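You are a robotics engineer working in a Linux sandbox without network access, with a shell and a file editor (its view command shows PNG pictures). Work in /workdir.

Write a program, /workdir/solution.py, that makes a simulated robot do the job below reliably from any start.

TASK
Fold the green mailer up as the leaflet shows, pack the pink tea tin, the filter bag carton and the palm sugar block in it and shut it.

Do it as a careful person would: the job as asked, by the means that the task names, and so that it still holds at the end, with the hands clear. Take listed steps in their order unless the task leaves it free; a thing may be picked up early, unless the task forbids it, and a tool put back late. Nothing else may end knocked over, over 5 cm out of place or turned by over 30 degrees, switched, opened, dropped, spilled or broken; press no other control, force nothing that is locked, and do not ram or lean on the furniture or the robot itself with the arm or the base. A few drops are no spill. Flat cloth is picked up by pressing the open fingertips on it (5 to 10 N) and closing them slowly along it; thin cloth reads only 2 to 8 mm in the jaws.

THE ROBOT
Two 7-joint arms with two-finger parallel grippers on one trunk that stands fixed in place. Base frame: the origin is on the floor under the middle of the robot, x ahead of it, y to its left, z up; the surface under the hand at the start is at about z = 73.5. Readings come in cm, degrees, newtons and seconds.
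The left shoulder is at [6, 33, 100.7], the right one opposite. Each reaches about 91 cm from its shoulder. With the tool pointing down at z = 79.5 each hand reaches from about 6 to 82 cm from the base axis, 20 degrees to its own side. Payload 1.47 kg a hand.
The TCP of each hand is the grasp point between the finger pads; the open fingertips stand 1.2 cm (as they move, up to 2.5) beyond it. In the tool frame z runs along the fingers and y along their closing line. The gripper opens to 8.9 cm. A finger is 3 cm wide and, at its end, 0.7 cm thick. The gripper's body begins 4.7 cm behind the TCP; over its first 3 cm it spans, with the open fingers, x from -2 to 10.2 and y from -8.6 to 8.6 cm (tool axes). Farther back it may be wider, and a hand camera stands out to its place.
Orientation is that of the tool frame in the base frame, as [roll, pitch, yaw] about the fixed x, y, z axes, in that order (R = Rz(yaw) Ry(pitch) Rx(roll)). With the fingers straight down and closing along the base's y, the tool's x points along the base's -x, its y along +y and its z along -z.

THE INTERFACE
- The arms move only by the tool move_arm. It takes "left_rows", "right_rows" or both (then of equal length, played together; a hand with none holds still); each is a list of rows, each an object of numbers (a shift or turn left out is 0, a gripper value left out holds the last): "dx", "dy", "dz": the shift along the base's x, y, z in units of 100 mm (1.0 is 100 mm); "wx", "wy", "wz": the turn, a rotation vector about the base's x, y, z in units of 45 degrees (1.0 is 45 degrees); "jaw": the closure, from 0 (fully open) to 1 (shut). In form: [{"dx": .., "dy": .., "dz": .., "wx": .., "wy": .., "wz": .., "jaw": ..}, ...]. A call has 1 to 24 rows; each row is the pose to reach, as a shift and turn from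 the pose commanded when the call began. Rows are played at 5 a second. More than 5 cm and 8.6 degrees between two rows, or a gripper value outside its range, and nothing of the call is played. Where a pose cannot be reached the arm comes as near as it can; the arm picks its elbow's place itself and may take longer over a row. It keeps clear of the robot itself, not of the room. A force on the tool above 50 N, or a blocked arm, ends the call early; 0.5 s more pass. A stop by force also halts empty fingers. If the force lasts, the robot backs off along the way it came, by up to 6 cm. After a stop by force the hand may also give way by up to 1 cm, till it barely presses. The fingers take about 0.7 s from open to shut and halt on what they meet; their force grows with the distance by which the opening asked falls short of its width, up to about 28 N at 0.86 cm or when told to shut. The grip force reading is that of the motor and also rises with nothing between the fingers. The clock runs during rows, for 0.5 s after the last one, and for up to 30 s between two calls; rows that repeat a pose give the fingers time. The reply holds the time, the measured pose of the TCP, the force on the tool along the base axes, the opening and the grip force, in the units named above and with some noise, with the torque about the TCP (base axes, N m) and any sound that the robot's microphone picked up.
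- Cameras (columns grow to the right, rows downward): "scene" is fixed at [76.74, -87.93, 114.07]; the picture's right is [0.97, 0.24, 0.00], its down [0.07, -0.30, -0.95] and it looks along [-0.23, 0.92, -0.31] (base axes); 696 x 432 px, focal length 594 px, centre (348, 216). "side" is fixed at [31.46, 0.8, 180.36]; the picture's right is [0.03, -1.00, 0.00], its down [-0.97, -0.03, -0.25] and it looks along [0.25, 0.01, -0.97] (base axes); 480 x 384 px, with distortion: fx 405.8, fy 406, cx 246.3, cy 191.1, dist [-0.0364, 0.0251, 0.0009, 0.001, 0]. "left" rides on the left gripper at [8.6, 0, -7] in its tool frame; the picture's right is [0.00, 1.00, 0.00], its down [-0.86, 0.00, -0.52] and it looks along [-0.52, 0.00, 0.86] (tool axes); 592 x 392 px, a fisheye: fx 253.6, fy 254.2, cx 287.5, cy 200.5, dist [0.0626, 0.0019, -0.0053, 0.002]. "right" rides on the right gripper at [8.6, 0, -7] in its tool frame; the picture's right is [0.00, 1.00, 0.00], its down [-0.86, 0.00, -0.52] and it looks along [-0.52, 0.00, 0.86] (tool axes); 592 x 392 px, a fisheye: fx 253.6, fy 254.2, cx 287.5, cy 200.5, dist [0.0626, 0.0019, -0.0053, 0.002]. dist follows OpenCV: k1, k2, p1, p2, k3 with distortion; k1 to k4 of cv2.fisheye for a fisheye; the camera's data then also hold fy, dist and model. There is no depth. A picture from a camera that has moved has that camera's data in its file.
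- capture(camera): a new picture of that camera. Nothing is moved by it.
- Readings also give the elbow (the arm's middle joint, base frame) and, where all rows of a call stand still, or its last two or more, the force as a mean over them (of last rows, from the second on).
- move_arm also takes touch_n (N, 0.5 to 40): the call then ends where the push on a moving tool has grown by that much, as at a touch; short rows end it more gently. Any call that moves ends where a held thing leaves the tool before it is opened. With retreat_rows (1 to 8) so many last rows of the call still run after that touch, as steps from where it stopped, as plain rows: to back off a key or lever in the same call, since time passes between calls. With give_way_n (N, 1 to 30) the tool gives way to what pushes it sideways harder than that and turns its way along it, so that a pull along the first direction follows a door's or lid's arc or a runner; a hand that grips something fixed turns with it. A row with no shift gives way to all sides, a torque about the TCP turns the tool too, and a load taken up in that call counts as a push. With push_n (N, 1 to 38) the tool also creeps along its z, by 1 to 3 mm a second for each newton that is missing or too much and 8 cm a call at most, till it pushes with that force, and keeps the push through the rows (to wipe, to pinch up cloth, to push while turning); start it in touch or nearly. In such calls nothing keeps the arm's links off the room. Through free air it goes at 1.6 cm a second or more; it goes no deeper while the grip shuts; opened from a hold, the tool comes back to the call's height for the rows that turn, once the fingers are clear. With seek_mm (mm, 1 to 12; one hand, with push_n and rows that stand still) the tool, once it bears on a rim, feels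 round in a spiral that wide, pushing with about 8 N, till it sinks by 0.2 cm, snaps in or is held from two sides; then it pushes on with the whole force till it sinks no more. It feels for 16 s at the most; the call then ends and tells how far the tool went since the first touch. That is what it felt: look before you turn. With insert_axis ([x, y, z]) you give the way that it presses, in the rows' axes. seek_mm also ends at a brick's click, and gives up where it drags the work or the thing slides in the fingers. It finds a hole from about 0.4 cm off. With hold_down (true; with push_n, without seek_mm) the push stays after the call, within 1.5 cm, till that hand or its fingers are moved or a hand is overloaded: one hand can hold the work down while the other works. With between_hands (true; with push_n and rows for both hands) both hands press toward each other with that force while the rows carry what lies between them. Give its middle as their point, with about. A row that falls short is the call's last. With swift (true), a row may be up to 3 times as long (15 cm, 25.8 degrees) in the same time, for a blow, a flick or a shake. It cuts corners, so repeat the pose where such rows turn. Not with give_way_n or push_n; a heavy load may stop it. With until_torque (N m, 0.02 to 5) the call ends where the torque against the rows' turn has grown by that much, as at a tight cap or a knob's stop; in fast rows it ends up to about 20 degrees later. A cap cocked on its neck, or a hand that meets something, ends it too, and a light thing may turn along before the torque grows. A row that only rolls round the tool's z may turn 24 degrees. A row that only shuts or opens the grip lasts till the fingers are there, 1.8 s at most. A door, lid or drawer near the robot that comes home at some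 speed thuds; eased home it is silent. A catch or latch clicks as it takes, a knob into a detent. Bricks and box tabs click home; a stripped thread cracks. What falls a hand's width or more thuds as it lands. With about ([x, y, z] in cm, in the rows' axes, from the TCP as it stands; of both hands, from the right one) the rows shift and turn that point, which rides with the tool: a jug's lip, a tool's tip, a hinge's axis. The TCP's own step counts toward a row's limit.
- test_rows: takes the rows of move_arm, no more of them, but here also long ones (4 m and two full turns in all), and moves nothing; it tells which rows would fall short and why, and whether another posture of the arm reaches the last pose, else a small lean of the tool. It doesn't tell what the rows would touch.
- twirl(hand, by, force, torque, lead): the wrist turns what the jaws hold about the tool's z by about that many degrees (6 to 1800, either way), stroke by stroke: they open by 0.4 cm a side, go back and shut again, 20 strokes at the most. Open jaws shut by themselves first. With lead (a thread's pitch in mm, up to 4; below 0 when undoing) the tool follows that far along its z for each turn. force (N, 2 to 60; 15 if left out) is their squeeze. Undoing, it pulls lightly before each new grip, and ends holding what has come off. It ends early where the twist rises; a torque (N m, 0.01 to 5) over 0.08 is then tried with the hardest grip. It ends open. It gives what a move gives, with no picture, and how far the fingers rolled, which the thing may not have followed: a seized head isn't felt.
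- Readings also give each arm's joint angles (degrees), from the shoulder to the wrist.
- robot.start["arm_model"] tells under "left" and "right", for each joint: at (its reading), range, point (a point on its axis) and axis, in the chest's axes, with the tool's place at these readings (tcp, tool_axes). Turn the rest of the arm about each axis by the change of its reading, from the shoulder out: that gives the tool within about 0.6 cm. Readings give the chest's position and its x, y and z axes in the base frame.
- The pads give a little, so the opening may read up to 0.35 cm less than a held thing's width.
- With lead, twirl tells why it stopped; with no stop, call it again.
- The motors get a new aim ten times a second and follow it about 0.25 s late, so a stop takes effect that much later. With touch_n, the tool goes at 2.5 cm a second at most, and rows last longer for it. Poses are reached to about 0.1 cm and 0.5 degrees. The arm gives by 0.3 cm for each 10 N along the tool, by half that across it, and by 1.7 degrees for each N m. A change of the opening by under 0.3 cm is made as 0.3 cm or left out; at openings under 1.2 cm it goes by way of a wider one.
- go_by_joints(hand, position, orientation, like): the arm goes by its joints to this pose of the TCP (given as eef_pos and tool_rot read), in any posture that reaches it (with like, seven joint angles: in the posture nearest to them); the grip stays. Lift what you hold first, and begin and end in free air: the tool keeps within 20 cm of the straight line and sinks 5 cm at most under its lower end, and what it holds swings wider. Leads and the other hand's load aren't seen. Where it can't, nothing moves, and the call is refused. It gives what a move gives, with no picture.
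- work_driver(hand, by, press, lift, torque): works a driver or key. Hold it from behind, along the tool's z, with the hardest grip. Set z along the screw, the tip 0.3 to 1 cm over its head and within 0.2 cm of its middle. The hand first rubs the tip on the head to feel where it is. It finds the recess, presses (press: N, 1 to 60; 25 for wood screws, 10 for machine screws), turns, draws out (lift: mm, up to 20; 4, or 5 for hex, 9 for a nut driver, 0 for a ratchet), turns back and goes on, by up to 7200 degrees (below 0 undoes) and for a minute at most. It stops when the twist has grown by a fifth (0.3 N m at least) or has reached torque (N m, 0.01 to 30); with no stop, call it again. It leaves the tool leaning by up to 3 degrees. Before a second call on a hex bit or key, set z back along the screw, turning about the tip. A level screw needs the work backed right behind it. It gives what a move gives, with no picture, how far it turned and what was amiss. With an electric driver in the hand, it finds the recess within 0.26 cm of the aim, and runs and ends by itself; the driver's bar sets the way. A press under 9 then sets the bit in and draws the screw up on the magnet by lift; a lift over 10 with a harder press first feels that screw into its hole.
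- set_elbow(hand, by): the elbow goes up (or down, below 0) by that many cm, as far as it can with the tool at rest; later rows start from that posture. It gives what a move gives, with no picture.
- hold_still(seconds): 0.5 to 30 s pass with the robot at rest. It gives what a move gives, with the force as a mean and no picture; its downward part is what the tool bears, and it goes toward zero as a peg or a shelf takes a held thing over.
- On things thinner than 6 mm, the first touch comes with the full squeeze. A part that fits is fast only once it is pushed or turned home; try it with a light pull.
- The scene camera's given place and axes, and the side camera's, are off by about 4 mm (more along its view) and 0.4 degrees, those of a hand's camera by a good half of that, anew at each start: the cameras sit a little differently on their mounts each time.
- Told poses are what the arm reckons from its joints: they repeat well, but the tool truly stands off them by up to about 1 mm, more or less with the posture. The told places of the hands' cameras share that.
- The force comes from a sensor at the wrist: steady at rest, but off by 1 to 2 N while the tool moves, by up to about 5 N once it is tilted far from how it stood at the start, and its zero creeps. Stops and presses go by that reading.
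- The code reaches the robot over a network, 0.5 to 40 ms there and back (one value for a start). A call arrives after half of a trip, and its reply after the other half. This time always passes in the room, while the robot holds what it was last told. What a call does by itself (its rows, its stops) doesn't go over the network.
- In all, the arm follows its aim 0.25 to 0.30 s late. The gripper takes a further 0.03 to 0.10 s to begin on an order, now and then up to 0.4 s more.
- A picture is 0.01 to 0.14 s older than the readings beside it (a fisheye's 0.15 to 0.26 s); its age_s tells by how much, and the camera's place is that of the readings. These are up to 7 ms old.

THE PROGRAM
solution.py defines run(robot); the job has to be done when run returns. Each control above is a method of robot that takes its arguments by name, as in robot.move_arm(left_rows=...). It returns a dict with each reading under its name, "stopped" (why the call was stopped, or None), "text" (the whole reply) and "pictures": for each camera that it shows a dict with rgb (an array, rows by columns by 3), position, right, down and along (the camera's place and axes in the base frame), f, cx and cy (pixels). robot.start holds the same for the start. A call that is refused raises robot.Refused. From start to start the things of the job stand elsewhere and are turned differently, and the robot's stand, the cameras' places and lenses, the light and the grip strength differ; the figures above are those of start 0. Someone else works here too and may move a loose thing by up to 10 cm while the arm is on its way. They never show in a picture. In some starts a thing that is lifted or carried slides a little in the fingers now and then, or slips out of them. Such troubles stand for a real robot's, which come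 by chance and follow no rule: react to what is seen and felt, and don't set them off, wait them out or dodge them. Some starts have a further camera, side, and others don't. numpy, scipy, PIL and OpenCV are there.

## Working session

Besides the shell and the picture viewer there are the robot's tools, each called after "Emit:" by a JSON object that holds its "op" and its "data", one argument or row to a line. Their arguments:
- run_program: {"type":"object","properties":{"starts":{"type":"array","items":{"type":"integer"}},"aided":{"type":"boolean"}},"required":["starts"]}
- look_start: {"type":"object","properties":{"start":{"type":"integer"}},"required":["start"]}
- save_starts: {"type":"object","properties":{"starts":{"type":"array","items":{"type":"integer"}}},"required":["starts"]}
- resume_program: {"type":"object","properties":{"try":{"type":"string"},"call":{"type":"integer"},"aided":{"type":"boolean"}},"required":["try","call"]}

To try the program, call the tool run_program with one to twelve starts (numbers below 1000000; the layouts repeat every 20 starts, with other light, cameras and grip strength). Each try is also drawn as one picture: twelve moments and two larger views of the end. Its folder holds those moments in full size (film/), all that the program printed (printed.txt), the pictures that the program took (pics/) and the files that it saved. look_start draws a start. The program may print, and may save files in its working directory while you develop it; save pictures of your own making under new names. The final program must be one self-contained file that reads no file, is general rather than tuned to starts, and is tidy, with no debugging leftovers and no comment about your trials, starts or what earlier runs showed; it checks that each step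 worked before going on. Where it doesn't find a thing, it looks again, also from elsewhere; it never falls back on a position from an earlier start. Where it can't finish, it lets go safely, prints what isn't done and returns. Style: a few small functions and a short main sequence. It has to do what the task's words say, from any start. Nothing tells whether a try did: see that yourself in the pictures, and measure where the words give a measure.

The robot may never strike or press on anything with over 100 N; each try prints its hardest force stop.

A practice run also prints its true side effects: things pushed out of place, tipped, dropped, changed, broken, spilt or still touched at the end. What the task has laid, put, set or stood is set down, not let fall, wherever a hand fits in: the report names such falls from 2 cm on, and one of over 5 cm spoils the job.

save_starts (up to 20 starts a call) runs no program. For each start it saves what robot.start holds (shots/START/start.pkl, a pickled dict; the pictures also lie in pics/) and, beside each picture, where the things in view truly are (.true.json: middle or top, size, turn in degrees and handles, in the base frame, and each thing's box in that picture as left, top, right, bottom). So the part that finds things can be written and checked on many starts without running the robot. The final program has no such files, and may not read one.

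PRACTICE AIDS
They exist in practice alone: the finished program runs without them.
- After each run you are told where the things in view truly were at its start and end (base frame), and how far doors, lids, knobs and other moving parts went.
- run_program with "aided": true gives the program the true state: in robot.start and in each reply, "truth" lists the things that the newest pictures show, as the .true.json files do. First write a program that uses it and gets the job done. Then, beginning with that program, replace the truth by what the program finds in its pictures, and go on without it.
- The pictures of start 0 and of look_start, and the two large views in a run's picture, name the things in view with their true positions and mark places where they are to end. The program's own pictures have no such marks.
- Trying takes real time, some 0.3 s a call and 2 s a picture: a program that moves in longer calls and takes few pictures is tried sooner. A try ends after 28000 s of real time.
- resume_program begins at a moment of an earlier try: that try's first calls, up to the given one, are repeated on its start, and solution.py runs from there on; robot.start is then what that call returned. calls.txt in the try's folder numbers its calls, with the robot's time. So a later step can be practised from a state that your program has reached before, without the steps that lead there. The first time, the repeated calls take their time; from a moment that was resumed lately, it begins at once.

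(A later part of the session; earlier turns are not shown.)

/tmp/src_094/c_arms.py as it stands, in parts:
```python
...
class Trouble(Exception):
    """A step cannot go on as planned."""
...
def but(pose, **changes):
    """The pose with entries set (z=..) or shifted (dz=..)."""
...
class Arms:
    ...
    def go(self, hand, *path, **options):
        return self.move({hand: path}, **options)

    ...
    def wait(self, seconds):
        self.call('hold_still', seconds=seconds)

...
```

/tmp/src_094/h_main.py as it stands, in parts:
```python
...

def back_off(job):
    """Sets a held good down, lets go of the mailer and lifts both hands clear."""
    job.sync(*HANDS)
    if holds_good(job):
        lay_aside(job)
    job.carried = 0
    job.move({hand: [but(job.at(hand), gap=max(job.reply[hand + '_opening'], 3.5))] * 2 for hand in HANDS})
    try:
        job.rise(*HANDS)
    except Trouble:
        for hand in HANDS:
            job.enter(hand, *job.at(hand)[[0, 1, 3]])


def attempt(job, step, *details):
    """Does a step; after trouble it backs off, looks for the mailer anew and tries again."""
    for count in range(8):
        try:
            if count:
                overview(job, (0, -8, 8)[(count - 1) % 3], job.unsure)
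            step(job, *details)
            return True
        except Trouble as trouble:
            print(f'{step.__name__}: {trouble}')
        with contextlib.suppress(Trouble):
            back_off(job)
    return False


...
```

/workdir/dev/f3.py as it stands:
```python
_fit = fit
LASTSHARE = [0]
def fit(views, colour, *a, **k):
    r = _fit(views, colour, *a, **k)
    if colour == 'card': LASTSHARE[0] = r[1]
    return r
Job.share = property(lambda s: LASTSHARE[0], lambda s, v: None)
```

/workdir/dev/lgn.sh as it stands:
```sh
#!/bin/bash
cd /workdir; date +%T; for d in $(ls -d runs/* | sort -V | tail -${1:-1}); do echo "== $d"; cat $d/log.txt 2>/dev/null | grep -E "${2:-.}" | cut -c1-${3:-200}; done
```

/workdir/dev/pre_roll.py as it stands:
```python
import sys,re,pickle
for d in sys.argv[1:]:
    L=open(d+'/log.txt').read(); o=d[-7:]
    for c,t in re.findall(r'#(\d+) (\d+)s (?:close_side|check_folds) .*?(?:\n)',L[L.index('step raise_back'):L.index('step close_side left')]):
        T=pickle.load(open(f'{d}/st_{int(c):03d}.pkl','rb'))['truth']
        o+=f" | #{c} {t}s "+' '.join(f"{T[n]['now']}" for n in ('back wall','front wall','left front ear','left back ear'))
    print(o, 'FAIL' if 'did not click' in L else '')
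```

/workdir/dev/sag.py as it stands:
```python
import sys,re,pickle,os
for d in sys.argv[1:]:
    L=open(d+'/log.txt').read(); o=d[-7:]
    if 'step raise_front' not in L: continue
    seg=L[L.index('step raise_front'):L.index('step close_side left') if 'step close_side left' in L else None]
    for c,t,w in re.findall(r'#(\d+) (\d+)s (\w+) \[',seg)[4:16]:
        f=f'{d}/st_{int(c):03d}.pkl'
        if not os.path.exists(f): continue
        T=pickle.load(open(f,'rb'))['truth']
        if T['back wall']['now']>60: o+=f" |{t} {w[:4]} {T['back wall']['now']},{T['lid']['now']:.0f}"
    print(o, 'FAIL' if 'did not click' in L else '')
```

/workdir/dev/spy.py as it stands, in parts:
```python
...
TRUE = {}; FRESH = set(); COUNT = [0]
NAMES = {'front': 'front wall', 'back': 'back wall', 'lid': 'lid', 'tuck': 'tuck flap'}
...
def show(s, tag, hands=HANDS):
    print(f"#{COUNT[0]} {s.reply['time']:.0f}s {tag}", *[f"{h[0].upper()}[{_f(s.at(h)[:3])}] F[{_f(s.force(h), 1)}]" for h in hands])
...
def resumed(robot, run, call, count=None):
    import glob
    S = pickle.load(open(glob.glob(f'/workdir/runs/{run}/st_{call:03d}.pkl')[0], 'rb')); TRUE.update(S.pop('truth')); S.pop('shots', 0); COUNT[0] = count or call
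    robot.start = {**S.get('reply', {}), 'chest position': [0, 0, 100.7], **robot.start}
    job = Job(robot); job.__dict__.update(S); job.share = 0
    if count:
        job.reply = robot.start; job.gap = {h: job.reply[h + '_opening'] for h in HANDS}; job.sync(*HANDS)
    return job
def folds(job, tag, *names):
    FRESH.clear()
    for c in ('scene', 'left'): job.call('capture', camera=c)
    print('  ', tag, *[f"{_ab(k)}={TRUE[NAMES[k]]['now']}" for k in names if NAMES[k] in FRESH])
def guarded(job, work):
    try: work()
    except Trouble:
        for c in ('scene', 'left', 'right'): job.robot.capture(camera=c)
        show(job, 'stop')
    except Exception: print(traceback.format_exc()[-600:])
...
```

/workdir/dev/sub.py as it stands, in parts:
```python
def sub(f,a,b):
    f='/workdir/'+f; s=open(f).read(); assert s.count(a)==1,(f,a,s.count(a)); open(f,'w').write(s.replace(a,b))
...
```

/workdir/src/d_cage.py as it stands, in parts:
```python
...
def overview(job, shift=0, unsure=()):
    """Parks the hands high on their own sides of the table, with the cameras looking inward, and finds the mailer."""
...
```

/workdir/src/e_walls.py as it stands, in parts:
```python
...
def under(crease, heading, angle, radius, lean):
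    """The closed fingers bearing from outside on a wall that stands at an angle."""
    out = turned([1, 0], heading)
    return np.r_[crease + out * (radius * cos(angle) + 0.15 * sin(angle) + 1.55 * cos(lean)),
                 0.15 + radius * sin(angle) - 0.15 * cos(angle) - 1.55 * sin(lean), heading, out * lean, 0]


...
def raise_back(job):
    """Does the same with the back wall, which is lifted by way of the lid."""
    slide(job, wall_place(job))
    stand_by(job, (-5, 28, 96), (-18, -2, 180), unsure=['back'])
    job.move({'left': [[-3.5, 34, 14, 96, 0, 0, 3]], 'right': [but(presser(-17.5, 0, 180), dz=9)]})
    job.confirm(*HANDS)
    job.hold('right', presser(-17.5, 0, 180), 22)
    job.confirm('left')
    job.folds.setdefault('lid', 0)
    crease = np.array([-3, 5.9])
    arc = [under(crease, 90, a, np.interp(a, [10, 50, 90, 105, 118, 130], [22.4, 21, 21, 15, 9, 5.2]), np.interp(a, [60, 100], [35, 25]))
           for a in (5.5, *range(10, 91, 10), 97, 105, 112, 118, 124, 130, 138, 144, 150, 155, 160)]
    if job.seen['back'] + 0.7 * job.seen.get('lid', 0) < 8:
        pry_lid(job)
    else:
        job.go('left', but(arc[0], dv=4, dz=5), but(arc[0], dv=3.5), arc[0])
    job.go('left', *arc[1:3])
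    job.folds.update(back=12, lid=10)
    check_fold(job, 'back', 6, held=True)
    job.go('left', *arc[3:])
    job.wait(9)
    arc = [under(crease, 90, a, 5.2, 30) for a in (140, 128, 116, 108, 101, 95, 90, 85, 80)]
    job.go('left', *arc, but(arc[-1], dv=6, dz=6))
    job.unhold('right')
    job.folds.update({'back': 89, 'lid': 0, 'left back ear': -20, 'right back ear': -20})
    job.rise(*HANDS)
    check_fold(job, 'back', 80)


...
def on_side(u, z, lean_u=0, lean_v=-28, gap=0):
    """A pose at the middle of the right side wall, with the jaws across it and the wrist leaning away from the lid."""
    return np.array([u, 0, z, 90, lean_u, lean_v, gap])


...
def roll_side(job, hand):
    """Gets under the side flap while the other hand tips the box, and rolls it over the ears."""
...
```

Emit:
{"op": "run_program", "data": {
  "starts": [112,114,116,118,119,91],
  "aided": true
}}

```text
start 112: the program ran to its end; ended at 794 s after 476 calls; force stops 0; side effects: none; picture: runs/100_start112/film.png
truly, at the start (base frame, cm): green mailer middle [49.6, 13.2, 73.6], turned 67.0 degrees; pink tea tin middle [60.2, -12.9, 75.4], turned -179.0 degrees; green mailer inside top [49.2, 13.4, 73.8], turned 67.0 degrees; filter bag carton middle [59.7, -21.8, 75.3], turned 172.0 degrees; palm sugar block middle [59.2, -30.8, 75.3], turned 180.0 degrees; green mailer left back ear middle [36.8, 6.1, 73.6], turned to 0.0 degrees (shut 90.0, open 0.0); green mailer back wall middle [41.2, 16.8, 73.6], turned to -0.0 degrees (shut 90.0, open 0.0); green mailer left lid wing middle [28.8, 10.7, 73.6], turned to 0.0 degrees (shut 90.0, open 0.0); green mailer left outer wall middle [44.6, 1.7, 73.6], turned to -0.0 degrees (shut 90.0, open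 0.0); green mailer left wall top middle [43.2, -1.5, 73.6], turned to 0.0 degrees (shut 90.0, open 0.0); green mailer lid middle [33.1, 20.3, 73.6], turned to -0.0 degrees (shut 90.0, open 0.0); green mailer left inner wall middle [41.9, -4.6, 73.6], turned to 0.0 degrees (shut 90.0, open 0.0); order board middle [59.7, -21.8, 73.9], turned 177.0 degrees; green mailer left front ear middle [53.1, -1.0, 73.6], turned to -0.0 degrees (shut 90.0, open 0.0); green mailer front wall middle [57.8, 9.6, 73.6], turned to 0.0 degrees (shut 90.0, open 0.0); green mailer tuck flap middle [25.3, 23.7, 73.6], turned to -0.0 degrees (shut 90.0, open 0.0)
truly, at the end (base frame, cm): green mailer middle [49.2, 17.2, 73.6], turned -90.0 degrees; pink tea tin middle [52.2, 16.0, 74.8], turned -90.0 degrees; green mailer inside top [49.6, 17.2, 73.8], turned -90.0 degrees; filter bag carton middle [46.8, 15.7, 74.7], turned -89.0 degrees; palm sugar block middle [49.4, 22.7, 74.7], turned -1.0 degrees; green mailer right wall top middle [49.1, 8.2, 80.0], turned to 89.1 degrees (shut 90.0, open 0.0); green mailer left wall top middle [49.2, 26.2, 79.9], turned to 92.5 degrees (shut 90.0, open 0.0); green mailer right lid wing middle [49.2, 9.0, 77.5], turned to 89.0 degrees (shut 90.0, open 0.0); green mailer left lid wing middle [49.2, 25.4, 77.5], turned to 90.0 degrees (shut 90.0, open 0.0); green mailer right front ear middle [45.8, 8.2, 76.7], turned to 89.5 degrees (shut 90.0, open 0.0); green mailer right outer wall middle [49.1, 7.8, 76.8], turned to 89.6 degrees (shut 90.0, open 0.0); green mailer left outer wall middle [49.2, 26.6, 76.8], turned to 89.6 degrees (shut 90.0, open 0.0); green mailer right inner wall middle [49.1, 8.6, 76.9], turned to 90.2 degrees (shut 90.0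, open 0.0); green mailer left front ear middle [45.9, 26.2, 76.7], turned to 89.5 degrees (shut 90.0, open 0.0); green mailer left inner wall middle [49.2, 25.8, 76.8], turned to 86.8 degrees (shut 90.0, open 0.0); green mailer lid middle [49.2, 17.2, 79.8], turned to 90.0 degrees (shut 90.0, open 0.0)
truly, parts that move: green mailer left back ear turns from 90 (shut) to 0 (open) degrees: 0 at the start, -43.6 to 155.5 on the way, 89.5 at the end; green mailer back wall turns from 90 (shut) to 0 (open) degrees: -0 at the start, -0 to 152 on the way, 91.1 at the end; green mailer left lid wing turns from 90 (shut) to 0 (open) degrees: 0 at the start, 0 to 155.1 on the way, 90 at the end; green mailer left outer wall turns from 90 (shut) to 0 (open) degrees: -0 at the start, -0.3 to 90.4 on the way, 89.6 at the end; green mailer left wall top turns from 90 (shut) to 0 (open) degrees: 0 at the start, -0.6 to 97.7 on the way, 92.5 at the end; green mailer lid turns from 90 (shut) to 0 (open) degrees: -0 at the start, -26.1 to 90 on the way, 90 at the end; green mailer left inner wall turns from 90 (shut) to 0 (open) degrees: 0 at the start, 0 to 109.2 on the way, 86.8 at the end; green mailer left front ear turns from 90 (shut) to 0 (open) degrees: -0 at the start, -52.2 to 150.1 on the way, 89.5 at the end

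start 114: the program ran to its end; ended at 637 s after 397 calls; force stops 0; side effects: none; picture: runs/100_start114/film.png
truly, at the start (base frame, cm): green mailer middle [56.7, 8.7, 73.6], turned -4.0 degrees; pink tea tin middle [52.9, -27.1, 75.4], turned -98.0 degrees; green mailer inside top [56.8, 9.1, 73.8], turned -4.0 degrees; filter bag carton middle [61.7, -28.9, 75.3], turned -107.0 degrees; palm sugar block middle [70.5, -30.8, 75.3], turned -99.0 degrees; green mailer left inner wall middle [37.4, 10.2, 73.6], turned to -0.0 degrees (shut 90.0, open 0.0); green mailer left wall top middle [40.8, 9.9, 73.6], turned to -0.0 degrees (shut 90.0, open 0.0); green mailer left outer wall middle [44.3, 9.7, 73.6], turned to -0.0 degrees (shut 90.0, open 0.0); green mailer left front ear middle [44.5, 0.7, 73.6], turned to -0.0 degrees (shut 90.0, open 0.0); order board middle [61.7, -28.9, 73.9], turned -102.0 degrees; green mailer left back ear middle [45.8, 18.5, 73.6], turned to 0.0 degrees (shut 90.0, open 0.0); green mailer front wall middle [56.0, -0.3, 73.6], turned to 0.0 degrees (shut 90.0, open 0.0); green mailer back wall middle [57.4, 17.7, 73.6], turned to -0.0 degrees (shut 90.0, open 0.0); green mailer left lid wing middle [47.6, 27.5, 73.6], turned to 0.0 degrees (shut 90.0, open 0.0); green mailer lid middle [58.1, 26.6, 73.6], turned to -0.0 degrees (shut 90.0, open 0.0); green mailer right front ear middle [67.6, -1.1, 73.6], turned to -0.0 degrees (shut 90.0, open 0.0)
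truly, at the end (base frame, cm): green mailer middle [48.6, 15.3, 73.6], turned -91.0 degrees; pink tea tin middle [51.7, 14.2, 74.8], turned 89.0 degrees; green mailer inside top [49.0, 15.3, 73.8], turned -91.0 degrees; filter bag carton middle [46.4, 13.9, 74.7], turned 89.0 degrees; palm sugar block middle [49.3, 20.8, 74.7], turned -2.0 degrees; green mailer right wall top middle [48.4, 6.3, 79.9], turned to 92.5 degrees (shut 90.0, open 0.0); green mailer left wall top middle [48.8, 24.3, 79.9], turned to 92.1 degrees (shut 90.0, open 0.0); green mailer right lid wing middle [48.5, 7.0, 77.4], turned to 89.0 degrees (shut 90.0, open 0.0); green mailer left lid wing middle [48.9, 23.5, 77.4], turned to 89.0 degrees (shut 90.0, open 0.0); green mailer right outer wall middle [48.4, 5.9, 76.8], turned to 89.6 degrees (shut 90.0, open 0.0); green mailer right front ear middle [45.1, 6.3, 76.7], turned to 89.5 degrees (shut 90.0, open 0.0); green mailer right inner wall middle [48.4, 6.6, 76.8], turned to 86.9 degrees (shut 90.0, open 0.0); green mailer left outer wall middle [48.8, 24.6, 76.8], turned to 89.6 degrees (shut 90.0, open 0.0); green mailer left front ear middle [45.5, 24.4, 76.7], turned to 89.5 degrees (shut 90.0, open 0.0); green mailer left inner wall middle [48.8, 23.9, 76.8], turned to 87.2 degrees (shut 90.0, open 0.0); green mailer lid middle [48.7, 15.3, 79.7], turned to 90.8 degrees (shut 90.0, open 0.0)
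truly, parts that move: green mailer left inner wall turns from 90 (shut) to 0 (open) degrees: -0 at the start, -0 to 109.7 on the way, 87.2 at the end; green mailer left wall top turns from 90 (shut) to 0 (open) degrees: -0 at the start, -0.6 to 97.6 on the way, 92.1 at the end; green mailer left outer wall turns from 90 (shut) to 0 (open) degrees: -0 at the start, -0.3 to 90.4 on the way, 89.6 at the end; green mailer left front ear turns from 90 (shut) to 0 (open) degrees: -0 at the start, -48.1 to 149.1 on the way, 89.5 at the end; green mailer left back ear turns from 90 (shut) to 0 (open) degrees: 0 at the start, -41.1 to 154.2 on the way, 89.5 at the end; green mailer front wall turns from 90 (shut) to 0 (open) degrees: 0 at the start, 0 to 152 on the way, 89.2 at the end; green mailer back wall turns from 90 (shut) to 0 (open) degrees: -0 at the start, -0 to 151.4 on the way, 91.2 at the end; green mailer left lid wing turns from 90 (shut) to 0 (open) degrees: 0 at the start, 0 to 151.7 on the way, 89 at the end

start 116: the program ran to its end; ended at 714 s after 445 calls; force stops 0; side effects: none; picture: runs/100_start116/film.png
truly, at the start (base frame, cm): green mailer middle [50.2, 12.3, 73.6], turned 1.0 degrees; pink tea tin middle [57.5, -29.0, 75.4], turned 13.0 degrees; green mailer inside top [50.2, 12.7, 73.8], turned 1.0 degrees; filter bag carton middle [56.1, -20.1, 75.3], turned 4.0 degrees; palm sugar block middle [54.7, -11.2, 75.3], turned 12.0 degrees; green mailer back wall middle [50.0, 21.4, 73.6], turned to -0.0 degrees (shut 90.0, open 0.0); order board middle [56.1, -20.1, 73.9], turned 9.0 degrees; green mailer lid middle [49.8, 30.3, 73.6], turned to -0.0 degrees (shut 90.0, open 0.0); green mailer left back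 ear middle [38.4, 21.0, 73.6], turned to 0.0 degrees (shut 90.0, open 0.0); green mailer right back ear middle [61.6, 21.5, 73.6], turned to 0.0 degrees (shut 90.0, open 0.0); green mailer left lid wing middle [39.3, 30.1, 73.6], turned to 0.0 degrees (shut 90.0, open 0.0); green mailer left outer wall middle [37.7, 12.0, 73.6], turned to -0.0 degrees (shut 90.0, open 0.0); green mailer right lid wing middle [60.3, 30.6, 73.6], turned to 0.0 degrees (shut 90.0, open 0.0); green mailer right outer wall middle [62.7, 12.6, 73.6], turned to -0.0 degrees (shut 90.0, open 0.0); green mailer front wall middle [50.4, 3.3, 73.6], turned to 0.0 degrees (shut 90.0, open 0.0); green mailer left wall top middle [34.2, 11.9, 73.6], turned to -0.0 degrees (shut 90.0, open 0.0)
truly, at the end (base frame, cm): green mailer middle [49.0, 17.3, 73.6], turned -89.0 degrees; pink tea tin middle [52.1, 16.1, 74.8], turned 92.0 degrees; green mailer inside top [49.4, 17.3, 73.8], turned -89.0 degrees; filter bag carton middle [46.9, 15.9, 74.7], turned 91.0 degrees; palm sugar block middle [49.5, 22.5, 74.7], turned -179.0 degrees; green mailer right wall top middle [49.2, 8.2, 80.0], turned to 89.7 degrees (shut 90.0, open 0.0); green mailer left wall top middle [48.9, 26.3, 79.9], turned to 92.1 degrees (shut 90.0, open 0.0); green mailer right lid wing middle [49.2, 9.0, 77.4], turned to 89.4 degrees (shut 90.0, open 0.0); green mailer left lid wing middle [48.9, 25.5, 77.4], turned to 89.0 degrees (shut 90.0, open 0.0); green mailer right front ear middle [45.9, 8.2, 76.7], turned to 89.5 degrees (shut 90.0, open 0.0); green mailer right outer wall middle [49.2, 7.9, 76.8], turned to 89.6 degrees (shut 90.0, open 0.0); green mailer left outer wall middle [48.8, 26.6, 76.8], turned to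 89.6 degrees (shut 90.0, open 0.0); green mailer left front ear middle [45.5, 26.2, 76.7], turned to 89.5 degrees (shut 90.0, open 0.0); green mailer right inner wall middle [49.2, 8.6, 76.9], turned to 89.6 degrees (shut 90.0, open 0.0); green mailer left inner wall middle [48.9, 25.9, 76.8], turned to 87.2 degrees (shut 90.0, open 0.0); green mailer lid middle [49.0, 17.3, 79.8], turned to 90.6 degrees (shut 90.0, open 0.0)
truly, parts that move: green mailer back wall turns from 90 (shut) to 0 (open) degrees: -0 at the start, -0 to 154.2 on the way, 91.2 at the end; green mailer lid turns from 90 (shut) to 0 (open) degrees: -0 at the start, -25.7 to 90.6 on the way, 90.6 at the end; green mailer left back ear turns from 90 (shut) to 0 (open) degrees: 0 at the start, -51.8 to 155.9 on the way, 89.5 at the end; green mailer right back ear turns from 90 (shut) to 0 (open) degrees: 0 at the start, -51.8 to 160.7 on the way, 89.5 at the end; green mailer left lid wing turns from 90 (shut) to 0 (open) degrees: 0 at the start, 0 to 153.5 on the way, 89 at the end; green mailer left outer wall turns from 90 (shut) to 0 (open) degrees: -0 at the start, -1 to 90.4 on the way, 89.6 at the end; green mailer right lid wing turns from 90 (shut) to 0 (open) degrees: 0 at the start, -1.7 to 153.4 on the way, 89.4 at the end; green mailer right outer wall turns from 90 (shut) to 0 (open) degrees: -0 at the start, -0 to 90.4 on the way, 89.6 at the end

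start 118: the program ran to its end; ended at 753 s after 460 calls; force stops 1, the hardest at 50 N; side effects: none; picture: runs/100_start118/film.png
truly, at the start (base frame, cm): green mailer middle [56.0, 22.9, 73.6], turned -58.0 degrees; pink tea tin middle [58.8, -12.5, 75.4], turned 141.0 degrees; green mailer inside top [56.4, 23.1, 73.8], turned -58.0 degrees; filter bag carton middle [52.7, -19.2, 75.3], turned 132.0 degrees; palm sugar block middle [46.7, -25.8, 75.3], turned 140.0 degrees; green mailer front wall middle [48.4, 18.1, 73.6], turned to 0.0 degrees (shut 90.0, open 0.0); green mailer left front ear middle [42.3, 28.1, 73.6], turned to -0.0 degrees (shut 90.0, open 0.0); green mailer left outer wall middle [49.4, 33.5, 73.6], turned to -0.0 degrees (shut 90.0, open 0.0); green mailer left wall top middle [47.6, 36.5, 73.6], turned to 0.0 degrees (shut 90.0, open 0.0); green mailer right front ear middle [54.6, 8.3, 73.6], turned to -0.0 degrees (shut 90.0, open 0.0); green mailer back wall middle [63.7, 27.7, 73.6], turned to -0.0 degrees (shut 90.0, open 0.0); order board middle [52.7, -19.2, 73.9], turned 137.0 degrees; green mailer right outer wall middle [62.6, 12.3, 73.6], turned to -0.0 degrees (shut 90.0, open 0.0); green mailer left inner wall middle [45.8, 39.4, 73.6], turned to 0.0 degrees (shut 90.0, open 0.0); green mailer left back ear middle [57.5, 37.5, 73.6], turned to 0.0 degrees (shut 90.0, open 0.0); green mailer right wall top middle [64.4, 9.3, 73.6], turned to 0.0 degrees (shut 90.0, open 0.0)
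truly, at the end (base frame, cm): green mailer middle [48.9, 17.3, 73.6], turned -91.0 degrees; pink tea tin middle [51.9, 16.3, 74.8], turned -90.0 degrees; green mailer inside top [49.3, 17.2, 73.8], turned -91.0 degrees; filter bag carton middle [46.9, 15.9, 74.7], turned -91.0 degrees; palm sugar block middle [49.5, 22.7, 74.7], turned 180.0 degrees; green mailer right wall top middle [48.8, 8.2, 79.9], turned to 91.2 degrees (shut 90.0, open 0.0); green mailer left wall top middle [49.0, 26.3, 79.9], turned to 92.4 degrees (shut 90.0, open 0.0); green mailer right lid wing middle [48.9, 9.0, 77.4], turned to 89.1 degrees (shut 90.0, open 0.0); green mailer left lid wing middle [49.1, 25.5, 77.4], turned to 89.0 degrees (shut 90.0, open 0.0); green mailer right front ear middle [45.5, 8.3, 76.7], turned to 89.5 degrees (shut 90.0, open 0.0); green mailer right outer wall middle [48.8, 7.9, 76.8], turned to 89.6 degrees (shut 90.0, open 0.0); green mailer right inner wall middle [48.8, 8.6, 76.8], turned to 88.1 degrees (shut 90.0, open 0.0); green mailer left outer wall middle [49.1, 26.6, 76.8], turned to 89.6 degrees (shut 90.0, open 0.0); green mailer left front ear middle [45.7, 26.3, 76.7], turned to 89.5 degrees (shut 90.0, open 0.0); green mailer left inner wall middle [49.0, 25.9, 76.8], turned to 87.0 degrees (shut 90.0, open 0.0); green mailer lid middle [49.0, 17.3, 79.8], turned to 90.7 degrees (shut 90.0, open 0.0)
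truly, parts that move: green mailer front wall turns from 90 (shut) to 0 (open) degrees: 0 at the start, 0 to 148.2 on the way, 89.2 at the end; green mailer left front ear turns from 90 (shut) to 0 (open) degrees: -0 at the start, -32.8 to 149 on the way, 89.5 at the end; green mailer left outer wall turns from 90 (shut) to 0 (open) degrees: -0 at the start, -0.4 to 90.4 on the way, 89.6 at the end; green mailer left wall top turns from 90 (shut) to 0 (open) degrees: 0 at the start, -0.4 to 97.9 on the way, 92.4 at the end; green mailer right front ear turns from 90 (shut) to 0 (open) degrees: -0 at the start, -32.8 to 146.1 on the way, 89.5 at the end; green mailer back wall turns from 90 (shut) to 0 (open) degrees: -0 at the start, -0 to 153.7 on the way, 91.2 at the end; green mailer right outer wall turns from 90 (shut) to 0 (open) degrees: -0 at the start, -0 to 90.4 on the way, 89.6 at the end; green mailer left inner wall turns from 90 (shut) to 0 (open) degrees: 0 at the start, -0.1 to 109 on the way, 87 at the end

start 119: the program ran to its end; ended at 824 s after 505 calls; force stops 0; side effects: none; picture: runs/100_start119/film.png
truly, at the start (base frame, cm): green mailer middle [41.4, 22.1, 73.6], turned -40.0 degrees; pink tea tin middle [62.0, -19.5, 75.4], turned -13.0 degrees; green mailer inside top [41.7, 22.4, 73.8], turned -40.0 degrees; filter bag carton middle [64.7, -10.9, 75.3], turned -22.0 degrees; palm sugar block middle [67.3, -2.3, 75.3], turned -14.0 degrees; green mailer right front ear middle [44.6, 7.8, 73.6], turned to -0.0 degrees (shut 90.0, open 0.0); order board middle [64.7, -10.9, 73.9], turned -17.0 degrees; green mailer front wall middle [35.6, 15.2, 73.6], turned to 0.0 degrees (shut 90.0, open 0.0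); green mailer right inner wall middle [56.3, 9.6, 73.6], turned to 0.0 degrees (shut 90.0, open 0.0); green mailer right outer wall middle [51.0, 14.1, 73.6], turned to -0.0 degrees (shut 90.0, open 0.0); green mailer back wall middle [47.2, 29.1, 73.6], turned to -0.0 degrees (shut 90.0, open 0.0); green mailer right wall top middle [53.7, 11.8, 73.6], turned to 0.0 degrees (shut 90.0, open 0.0); green mailer right back ear middle [56.1, 21.5, 73.6], turned to 0.0 degrees (shut 90.0, open 0.0); green mailer left outer wall middle [31.8, 30.1, 73.6], turned to -0.0 degrees (shut 90.0, open 0.0); green mailer left front ear middle [26.8, 22.7, 73.6], turned to -0.0 degrees (shut 90.0, open 0.0); green mailer left back ear middle [38.2, 36.4, 73.6], turned to 0.0 degrees (shut 90.0, open 0.0)
truly, at the end (base frame, cm): green mailer middle [48.4, 17.2, 73.6], turned -90.0 degrees; pink tea tin middle [51.3, 16.3, 74.8], turned 92.0 degrees; green mailer inside top [48.8, 17.2, 73.8], turned -90.0 degrees; filter bag carton middle [46.2, 15.8, 74.7], turned 90.0 degrees; palm sugar block middle [48.6, 22.5, 74.7], turned 180.0 degrees; green mailer right wall top middle [48.4, 8.2, 80.0], turned to 89.9 degrees (shut 90.0, open 0.0); green mailer left wall top middle [48.4, 26.2, 79.9], turned to 92.7 degrees (shut 90.0, open 0.0); green mailer right lid wing middle [48.4, 9.0, 77.5], turned to 89.0 degrees (shut 90.0, open 0.0); green mailer left lid wing middle [48.4, 25.5, 77.5], turned to 89.3 degrees (shut 90.0, open 0.0); green mailer right front ear middle [45.1, 8.2, 76.7], turned to 89.5 degrees (shut 90.0, open 0.0); green mailer right outer wall middle [48.4, 7.9, 76.8], turned to 89.6 degrees (shut 90.0, open 0.0); green mailer left front ear middle [45.1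, 26.2, 76.7], turned to 89.5 degrees (shut 90.0, open 0.0); green mailer left outer wall middle [48.4, 26.6, 76.8], turned to 89.6 degrees (shut 90.0, open 0.0); green mailer right inner wall middle [48.4, 8.6, 76.9], turned to 89.4 degrees (shut 90.0, open 0.0); green mailer left inner wall middle [48.4, 25.9, 76.8], turned to 86.6 degrees (shut 90.0, open 0.0); green mailer lid middle [48.4, 17.2, 79.8], turned to 90.3 degrees (shut 90.0, open 0.0)
truly, parts that move: green mailer right front ear turns from 90 (shut) to 0 (open) degrees: -0 at the start, -40 to 148.3 on the way, 89.5 at the end; green mailer front wall turns from 90 (shut) to 0 (open) degrees: 0 at the start, 0 to 149.9 on the way, 89.2 at the end; green mailer right inner wall turns from 90 (shut) to 0 (open) degrees: 0 at the start, 0 to 109.5 on the way, 89.4 at the end; green mailer right outer wall turns from 90 (shut) to 0 (open) degrees: -0 at the start, -0 to 90.4 on the way, 89.6 at the end; green mailer back wall turns from 90 (shut) to 0 (open) degrees: -0 at the start, -0 to 154.1 on the way, 91.2 at the end; green mailer right wall top turns from 90 (shut) to 0 (open) degrees: 0 at the start, -0.1 to 98.1 on the way, 89.9 at the end; green mailer right back ear turns from 90 (shut) to 0 (open) degrees: 0 at the start, -51.4 to 160.2 on the way, 89.5 at the end; green mailer left outer wall turns from 90 (shut) to 0 (open) degrees: -0 at the start, -0.8 to 90.4 on the way, 89.6 at the end

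start 91: the program ran to its end; ended at 793 s after 476 calls; force stops 0; side effects: none; picture: runs/100_start91/film.png
truly, at the start (base frame, cm): green mailer middle [60.5, 26.4, 73.6], turned -99.0 degrees; pink tea tin middle [56.9, -26.9, 75.4], turned 3.0 degrees; green mailer inside top [60.9, 26.3, 73.8], turned -99.0 degrees; filter bag carton middle [57.1, -17.9, 75.3], turned -6.0 degrees; palm sugar block middle [57.3, -8.9, 75.3], turned 2.0 degrees; green mailer right front ear middle [49.8, 16.4, 73.6], turned to -0.0 degrees (shut 90.0, open 0.0); green mailer front wall middle [51.6, 27.8, 73.6], turned to 0.0 degrees (shut 90.0, open 0.0); green mailer right outer wall middle [58.5, 14.0, 73.6], turned to -0.0 degrees (shut 90.0, open 0.0); green mailer right wall top middle [57.9, 10.6, 73.6], turned to 0.0 degrees (shut 90.0, open 0.0); order board middle [57.1, -17.9, 73.9], turned -1.0 degrees; green mailer right inner wall middle [57.3, 7.2, 73.6], turned to 0.0 degrees (shut 90.0, open 0.0); green mailer left front ear middle [53.6, 39.3, 73.6], turned to -0.0 degrees (shut 90.0, open 0.0); green mailer right back ear middle [67.4, 13.4, 73.6], turned to 0.0 degrees (shut 90.0, open 0.0); green mailer left outer wall middle [62.6, 38.7, 73.6], turned to -0.0 degrees (shut 90.0, open 0.0); green mailer back wall middle [69.5, 24.9, 73.6], turned to -0.0 degrees (shut 90.0, open 0.0); green mailer left wall top middle [63.1, 42.1, 73.6], turned to 0.0 degrees (shut 90.0, open 0.0)
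truly, at the end (base frame, cm): green mailer middle [50.2, 14.6, 73.6], turned -90.0 degrees; pink tea tin middle [53.1, 13.8, 74.8], turned 94.0 degrees; green mailer inside top [50.6, 14.6, 73.8], turned -90.0 degrees; filter bag carton middle [48.0, 13.3, 74.7], turned 90.0 degrees; palm sugar block middle [50.4, 20.1, 74.7], turned -180.0 degrees; green mailer right wall top middle [50.2, 5.6, 80.0], turned to 90.1 degrees (shut 90.0, open 0.0); green mailer left wall top middle [50.2, 23.6, 79.9], turned to 92.9 degrees (shut 90.0, open 0.0); green mailer right lid wing middle [50.2, 6.4, 77.5], turned to 89.0 degrees (shut 90.0, open 0.0); green mailer left lid wing middle [50.2, 22.9, 77.5], turned to 89.0 degrees (shut 90.0, open 0.0); green mailer right outer wall middle [50.2, 5.3, 76.8], turned to 89.6 degrees (shut 90.0, open 0.0); green mailer right front ear middle [46.9, 5.6, 76.7], turned to 89.5 degrees (shut 90.0, open 0.0); green mailer right inner wall middle [50.2, 6.0, 76.9], turned to 89.3 degrees (shut 90.0, open 0.0); green mailer left outer wall middle [50.2, 24.0, 76.8], turned to 89.6 degrees (shut 90.0, open 0.0); green mailer left front ear middle [46.9, 23.6, 76.7], turned to 89.5 degrees (shut 90.0, open 0.0); green mailer left inner wall middle [50.2, 23.3, 76.8], turned to 86.4 degrees (shut 90.0, open 0.0); green mailer lid middle [50.2, 14.6, 79.8], turned to 90.4 degrees (shut 90.0, open 0.0)
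truly, parts that move: green mailer right front ear turns from 90 (shut) to 0 (open) degrees: -0 at the start, -33.7 to 148.3 on the way, 89.5 at the end; green mailer front wall turns from 90 (shut) to 0 (open) degrees: 0 at the start, 0 to 148.4 on the way, 89.5 at the end; green mailer right outer wall turns from 90 (shut) to 0 (open) degrees: -0 at the start, -0 to 90.4 on the way, 89.6 at the end; green mailer right wall top turns from 90 (shut) to 0 (open) degrees: 0 at the start, 0 to 98.1 on the way, 90.1 at the end; green mailer right inner wall turns from 90 (shut) to 0 (open) degrees: 0 at the start, 0 to 109.8 on the way, 89.3 at the end; green mailer left front ear turns from 90 (shut) to 0 (open) degrees: -0 at the start, -33.7 to 149.5 on the way, 89.5 at the end; green mailer right back ear turns from 90 (shut) to 0 (open) degrees: 0 at the start, -45.4 to 160.7 on the way, 89.5 at the end; green mailer left outer wall turns from 90 (shut) to 0 (open) degrees: -0 at the start, -0.8 to 90.4 on the way, 89.6 at the end
```

```bash
cd /workdir; dev/lgn.sh 6 "TROUBLE|CRASH|False|  ! |   f |Not done|END" 170 | grep -v "heard: click"; python3 dev/sag.py runs/100_* | cut -c1-250;  python3 dev/pre_roll.py runs/100_*
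```

```text
22:56:00
== runs/100_start91
   END lid=90.4 LFE=89.5 LW=89.0 LO=89.6 LT=92.9 LI=86.4 RFE=89.5 RW=89.0 RO=89.6 RT=90.1 RI=89.3
== runs/100_start112
   END lid=90.0 LFE=89.5 LW=90.0 LO=89.6 LT=92.5 LI=86.8 RFE=89.5 RW=89.0 RO=89.6 RT=89.1 RI=90.2
== runs/100_start114
   END lid=90.8 LFE=89.5 LW=89.0 LO=89.6 LT=92.1 LI=87.2 RFE=89.5 RW=89.0 RO=89.6 RT=92.5 RI=86.9
== runs/100_start116
   TROUBLE 214 the palm sugar block lay too close to something < fetch:1127 pack:1136
   END lid=90.6 LFE=89.5 LW=89.0 LO=89.6 LT=92.1 LI=87.2 RFE=89.5 RW=89.4 RO=89.6 RT=89.7 RI=89.6
== runs/100_start118
   TROUBLE 69 stopped in row 18 (left hand): the force on the tool passed its limit at 50 N (the readings are < raise_front:738
   END lid=90.7 LFE=89.5 LW=89.0 LO=89.6 LT=92.4 LI=87.0 RFE=89.5 RW=89.1 RO=89.6 RT=91.2 RI=88.1
== runs/100_start119
   ! 253 move_arm stopped in row 1 (right hand): the held thing left the tool; the commanded pose is now the measured one
   TROUBLE 257 the palm sugar block has slipped from the fingers < put:1062 pack:1136
   END lid=90.3 LFE=89.5 LW=89.3 LO=89.6 LT=92.7 LI=86.6 RFE=89.5 RW=89.0 RO=89.6 RT=89.9 RI=89.4
tart112 |226 chec 89.6,0 |233 over 89.6,0 |238 conf 89.6,0 |256 stan 84.4,0 |258 conf 84.4,0 |261 stea 83.9,0 |296 clos 87.6,0 
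tart114 |142 chec 88.9,0 |149 over 88.9,0 |154 conf 88.9,0 |172 stan 82.9,0 |175 conf 82.9,0 |177 stea 82.0,0 |212 clos 86.9,0 
tart116 |141 chec 91.5,0 |148 over 91.5,0 |152 conf 91.5,0 |171 stan 85.5,0 |174 conf 85.5,0 |176 stea 85.0,0 |211 clos 89.5,0 
tart118 |206 chec 90.8,0 |213 over 90.8,0 |218 conf 90.8,0 |236 stan 85.5,0 |238 conf 85.5,0 |241 stea 84.3,0 |276 clos 88.8,0 
tart119 |217 chec 91.2,0 |224 over 91.2,0 |229 conf 91.2,0 |248 stan 87.2,0 |250 conf 87.2,0 |252 stea 86.0,0 |287 clos 88.9,1 
start91 |228 chec 89.6,0 |235 over 89.6,0 |241 conf 89.6,0 |260 stan 82.1,0 |262 conf 82.1,0 |264 stea 81.4,0 |300 clos 88.9,0 
tart112 | #178 296s 87.6 89.8 88.8 89.4 
tart114 | #125 212s 86.9 90.0 88.3 88.8 
tart116 | #125 211s 89.5 90.0 88.8 89.4 
tart118 | #169 276s 88.8 89.8 88.2 89.2 
tart119 | #176 287s 88.9 90.1 90.1 89.6 
start91 | #179 300s 88.9 89.8 88.5 89.7 
```

```bash
cd /workdir; sed -n 736,739p runs/100_start118/solution.py; grep -B6 -A8 "TROUBLE 69" runs/100_start118/log.txt | cut -c1-200; grep -h "passed its limit" runs/08[5-9]*/log.txt runs/09*/log.txt runs/08[5-9]*/printed.txt | cut -c1-170
```

```text
    arc = [under(np.array([-2.5, -5.9]), -90, a, np.interp(a, [90, 130], [4.3, 5.2]), 25)
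           for a in (*np.linspace(25, 140, 11), 146, 152, 157, 135, 120, 105, 97, 90, 83, 70)]
    job.go('right', but(arc[0], dv=-3.5), *arc[:14])
    job.wait(6)
#32 56s overview [53.6,13.5,-0.4] q0.97 err[0.09,0.35 -0.4]
cal 0.99 err[0.17,0.04 -0.3]
step calibrate  True #46
#51 75s stand_by [53.6,13.3,-0.2] q0.98 err[0.15,0.07 -0.2] front=0/0.0
#55 80s confirm [53.6,13.3,-0.2] q0.95 err[0.15,0.07 -0.2]
#68 98s check_fold [53.8,13.8,0.7] q0.76 err[0.14,0.28 -0.3] front=36/33.1
   TROUBLE 69 stopped in row 18 (left hand): the force on the tool passed its limit at 50 N (the readings are < raise_front:738
raise_front: a move fell short: stopped in row 18 (left hand): the force on the tool passed its limit at 50 N (the readings are from after the stop); the commanded pose is now the measured one
#72 103s stop L[-2.32,2.51,0.96] F[-0.8,0.3,3.8] R[-1.92,-3.07,3.25] F[1.4,-1.3,4.0]
#78 111s overview [53.9,18.0,-0.8] q0.97 err[0.13,0.06 0.2] front=78/74.1 LFE=0/-5.1
#82 114s stand_by [54.0,18.0,-0.7] q0.98 err[0.23,0.13 0.3] front=77/74.1 LFE=0/-5.1 RFE=0/-5.1
#86 120s confirm [54.0,18.0,-0.6] q0.95 err[0.23,0.06 0.4] LFE=0/-5.1 RFE=0/-5.1
#93 137s check_fold [54.1,18.2,-0.4] q0.97 err[0.15,0.19 -0.4] front=91/87.1
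step raise_front  True #93
#97 142s overview [54.1,18.1,-0.4] q0.97 err[0.11,0.09 -0.4]
   TROUBLE 66 stopped in row 18 (left hand): the force on the tool passed its limit at 50 N (the readings are < raise_front:731
raise_front: a move fell short: stopped in row 18 (left hand): the force on the tool passed its limit at 50 N (the readings are from after the stop); the commanded pose i
```

```bash
cd /workdir; sed -i '/^    job.go(.left., \*arc\[3:\])$/{n;s/job.wait(9)/job.wait(11)/}' src/e_walls.py; grep -n "wait(11)" src/e_walls.py; cat > dev/t_r118.py <<'E'
def run(robot):
    job = resumed(robot, '100_start118', 68)
    def work():
        arc = [under(np.array([-2.5, -5.9]), -90, a, np.interp(a, [90, 130], [4.3, 5.2]), 25) for a in (*np.linspace(25, 140, 11), 146, 152, 157)]
        show(job, 'start')
        job.go('right', but(arc[0], dv=-3.5), *arc[:6]); show(job, 'a5')
        for p in arc[6:]:
            job.go('right', p); show(job, 'p'); folds(job, str(TRUE['green mailer']['centre']) + str(TRUE['green mailer']['tilt']), 'front', 'back')
        job.wait(3); show(job, 'w')
    guarded(job, work)
E
dev/mk2.sh dev/spy.py dev/f3.py dev/t_r118.py
```

```text
115:    job.wait(11)
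22:56:51
```

Emit:
{"op": "resume_program", "data": {
  "try": "100_start118",
  "call": 68,
  "aided": true
}}

```text
start 118: the program ran to its end; ended at 111 s after 26 calls; force stops 0; side effects: mailer is still touched; mailer front is still touched; picture: runs/101_start118/film.png
truly, at the start (base frame, cm): green mailer middle [56.0, 22.9, 73.6], turned -58.0 degrees; pink tea tin middle [58.8, -12.5, 75.4], turned 141.0 degrees; green mailer inside top [56.4, 23.1, 73.8], turned -58.0 degrees; filter bag carton middle [52.7, -19.2, 75.3], turned 132.0 degrees; palm sugar block middle [46.7, -25.8, 75.3], turned 140.0 degrees; green mailer front wall middle [48.4, 18.1, 73.6], turned to 0.0 degrees (shut 90.0, open 0.0); green mailer left front ear middle [42.3, 28.1, 73.6], turned to -0.0 degrees (shut 90.0, open 0.0); green mailer left outer wall middle [49.4, 33.5, 73.6], turned to -0.0 degrees (shut 90.0, open 0.0); green mailer left wall top middle [47.6, 36.5, 73.6], turned to 0.0 degrees (shut 90.0, open 0.0); green mailer right front ear middle [54.6, 8.3, 73.6], turned to -0.0 degrees (shut 90.0, open 0.0); green mailer back wall middle [63.7, 27.7, 73.6], turned to -0.0 degrees (shut 90.0, open 0.0); order board middle [52.7, -19.2, 73.9], turned 137.0 degrees; green mailer right outer wall middle [62.6, 12.3, 73.6], turned to -0.0 degrees (shut 90.0, open 0.0); green mailer left inner wall middle [45.8, 39.4, 73.6], turned to 0.0 degrees (shut 90.0, open 0.0); green mailer left back ear middle [57.5, 37.5, 73.6], turned to 0.0 degrees (shut 90.0, open 0.0); green mailer right wall top middle [64.4, 9.3, 73.6], turned to 0.0 degrees (shut 90.0, open 0.0)
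truly, at the end (base frame, cm): green mailer middle [53.8, 13.6, 73.6], turned 1.0 degrees; pink tea tin middle [58.8, -12.5, 75.4], turned 141.0 degrees; green mailer inside top [53.8, 14.0, 73.8], turned 1.0 degrees; filter bag carton middle [52.7, -19.2, 75.3], turned 132.0 degrees; palm sugar block middle [46.7, -25.8, 75.3], turned 140.0 degrees; green mailer front wall middle [53.8, 10.5, 75.0], turned to 153.4 degrees (shut 90.0, open 0.0); green mailer back wall middle [53.7, 22.6, 73.7], turned to 0.1 degrees (shut 90.0, open 0.0); green mailer left front ear middle [43.3, 9.3, 76.9], turned to -52.6 degrees (shut 90.0, open 0.0); green mailer left outer wall middle [41.3, 13.4, 73.6], turned to 0.0 degrees (shut 90.0, open 0.0); green mailer left back ear middle [42.1, 22.3, 73.7], turned to 0.1 degrees (shut 90.0, open 0.0); green mailer right front ear middle [64.4, 9.6, 76.9], turned to -52.6 degrees (shut 90.0, open 0.0); green mailer left wall top middle [37.8, 13.4, 73.7], turned to 0.2 degrees (shut 90.0, open 0.0); green mailer lid middle [53.6, 31.5, 73.7], turned to -0.0 degrees (shut 90.0, open 0.0); green mailer right back ear middle [65.3, 22.6, 73.7], turned to 0.0 degrees (shut 90.0, open 0.0); green mailer right outer wall middle [66.3, 13.7, 73.7], turned to 0.0 degrees (shut 90.0, open 0.0); green mailer left lid wing middle [43.0, 31.5, 73.7], turned to 0.0 degrees (shut 90.0, open 0.0)
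truly, parts that move: green mailer front wall turns from 90 (shut) to 0 (open) degrees: 0 at the start, 0 to 153.4 on the way, 153.4 at the end; green mailer left front ear turns from 90 (shut) to 0 (open) degrees: -0 at the start, -52.6 to -0 on the way, -52.6 at the end; green mailer left outer wall turns from 90 (shut) to 0 (open) degrees: -0 at the start, -0 to -0 on the way, 0 at the end; green mailer left wall top turns from 90 (shut) to 0 (open) degrees: 0 at the start, 0 to 0.2 on the way, 0.2 at the end; green mailer right front ear turns from 90 (shut) to 0 (open) degrees: -0 at the start, -52.6 to 0.2 on the way, -52.6 at the end; green mailer back wall turns from 90 (shut) to 0 (open) degrees: -0 at the start, -0 to 0.1 on the way, 0.1 at the end; green mailer right outer wall turns from 90 (shut) to 0 (open) degrees: -0 at the start, -0 to 0.3 on the way, 0 at the end; green mailer left inner wall turns from 90 (shut) to 0 (open) degrees: 0 at the start, 0 to 0 on the way, 0 at the end
```

```bash
cd /workdir; dev/lgn.sh 1 . 200
```

```text
22:58:46
== runs/101_start118
#68 98s start L[-2.35,2.47,0.87] F[-4.3,4.3,24.7] R[-2.95,-15.25,5.71] F[0.0,0.2,-0.1]
#69 101s a5 L[-2.35,2.47,0.88] F[-4.2,4.1,24.7] R[-2.43,-8.21,3.68] F[-0.7,-4.6,0.0]
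#70 102s p L[-2.34,2.47,0.88] F[-4.4,4.3,24.6] R[-2.43,-7.35,3.81] F[0.5,-4.2,-1.5]
   [53.8, 13.5, 73.7]0 front=92.5 back=0.1
#73 102s p L[-2.34,2.47,0.88] F[-4.3,4.2,24.8] R[-2.37,-6.41,3.99] F[0.9,-4.1,-0.4]
   [53.8, 13.5, 73.6]0 front=104.5 back=0.1
#76 103s p L[-2.34,2.47,0.88] F[-4.1,4.1,24.7] R[-2.38,-5.39,4.05] F[0.5,-3.9,0.7]
   [53.8, 13.5, 73.6]0 front=116.3 back=0.1
#79 104s p L[-2.34,2.47,0.88] F[-4.3,4.0,24.8] R[-2.37,-4.35,3.78] F[0.6,-3.2,1.2]
   [53.8, 13.5, 73.6]0 front=128.1 back=0.1
#82 105s p L[-2.34,2.47,0.88] F[-4.3,4.2,24.9] R[-2.32,-3.66,3.22] F[-1.7,-6.7,4.4]
   [53.8, 13.5, 73.6]0 front=137.7 back=0.1
#85 106s p L[-2.34,2.47,0.88] F[-4.0,4.3,24.3] R[-2.31,-3.41,2.94] F[-2.0,-8.3,6.3]
   [53.8, 13.5, 73.6]0 front=141.8 back=0.1
#88 106s p L[-2.35,2.47,0.88] F[-4.1,4.3,24.3] R[-2.31,-3.18,2.66] F[-4.0,-10.3,9.4]
   [53.8, 13.5, 73.6]0 front=145.5 back=0.1
#91 107s p L[-2.35,2.47,0.88] F[-4.1,3.7,24.5] R[-2.29,-2.98,2.38] F[-5.6,-12.2,12.3]
   [53.8, 13.6, 73.6]0 front=149.2 back=0.1
#94 111s w L[-2.31,2.48,0.88] F[-4.1,3.6,24.7] R[-2.28,-2.80,2.09] F[-1.9,-6.8,6.6]
```

```bash
cd /workdir; python3 - <<'E'
exec(open('dev/sub.py').read())
sub(E,"""    job.go('right', but(arc[0], dv=-3.5), *arc[:14])
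    job.wait(6)
""","""    job.go('right', but(arc[0], dv=-3.5), *arc[:10])
    job.go('right', *arc[10:14], step=0.2)
    job.wait(5)
""")
E
cat > dev/t_r114b.py <<'E'
_latch, DONE = latch_side, set()
def latch_side(job, hand):
    if hand not in DONE:
        DONE.add(hand)
        if hand == 'right':
            job.work(hand, *[on_side(min(9.575 - gap / 2, 9), 2, gap=gap) for gap in (4, 3.4, 2.8, 2.3)], step=0.06); job.wait(3)
        raise Trouble('forced')
    folds(job, 'pre-latch', 'back', *[f'{hand} {n}' for n in ('front ear', 'back ear', 'outer', 'top', 'inner')])
    _latch(job, hand)
def run(robot):
    job = resumed(robot, '100_start114', 125)
    job.unsure = ['left outer']
    try: roll_side(job, 'left'); latch_side(job, 'left')
    except Trouble: back_off(job)
    overview(job, 0, job.unsure); folds(job, 'sprung', 'back', *[f'left {n}' for n in ('front ear', 'back ear', 'outer', 'top', 'inner')])
    attempt(job, close_side, 'left') and attempt(job, close_side, 'right')
    folds(job, 'END', *NAMES)
E
sed -i 's/for count in range(8)/for count in range(TRIES)/; s/^def back_off/TRIES = 8\n\n\ndef back_off/' src/h_main.py; echo "TRIES = 3" >> dev/t_r114b.py; dev/mk2.sh dev/spy.py dev/f2.py dev/f3.py dev/t_r114b.py
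```

```text
22:59:09
```

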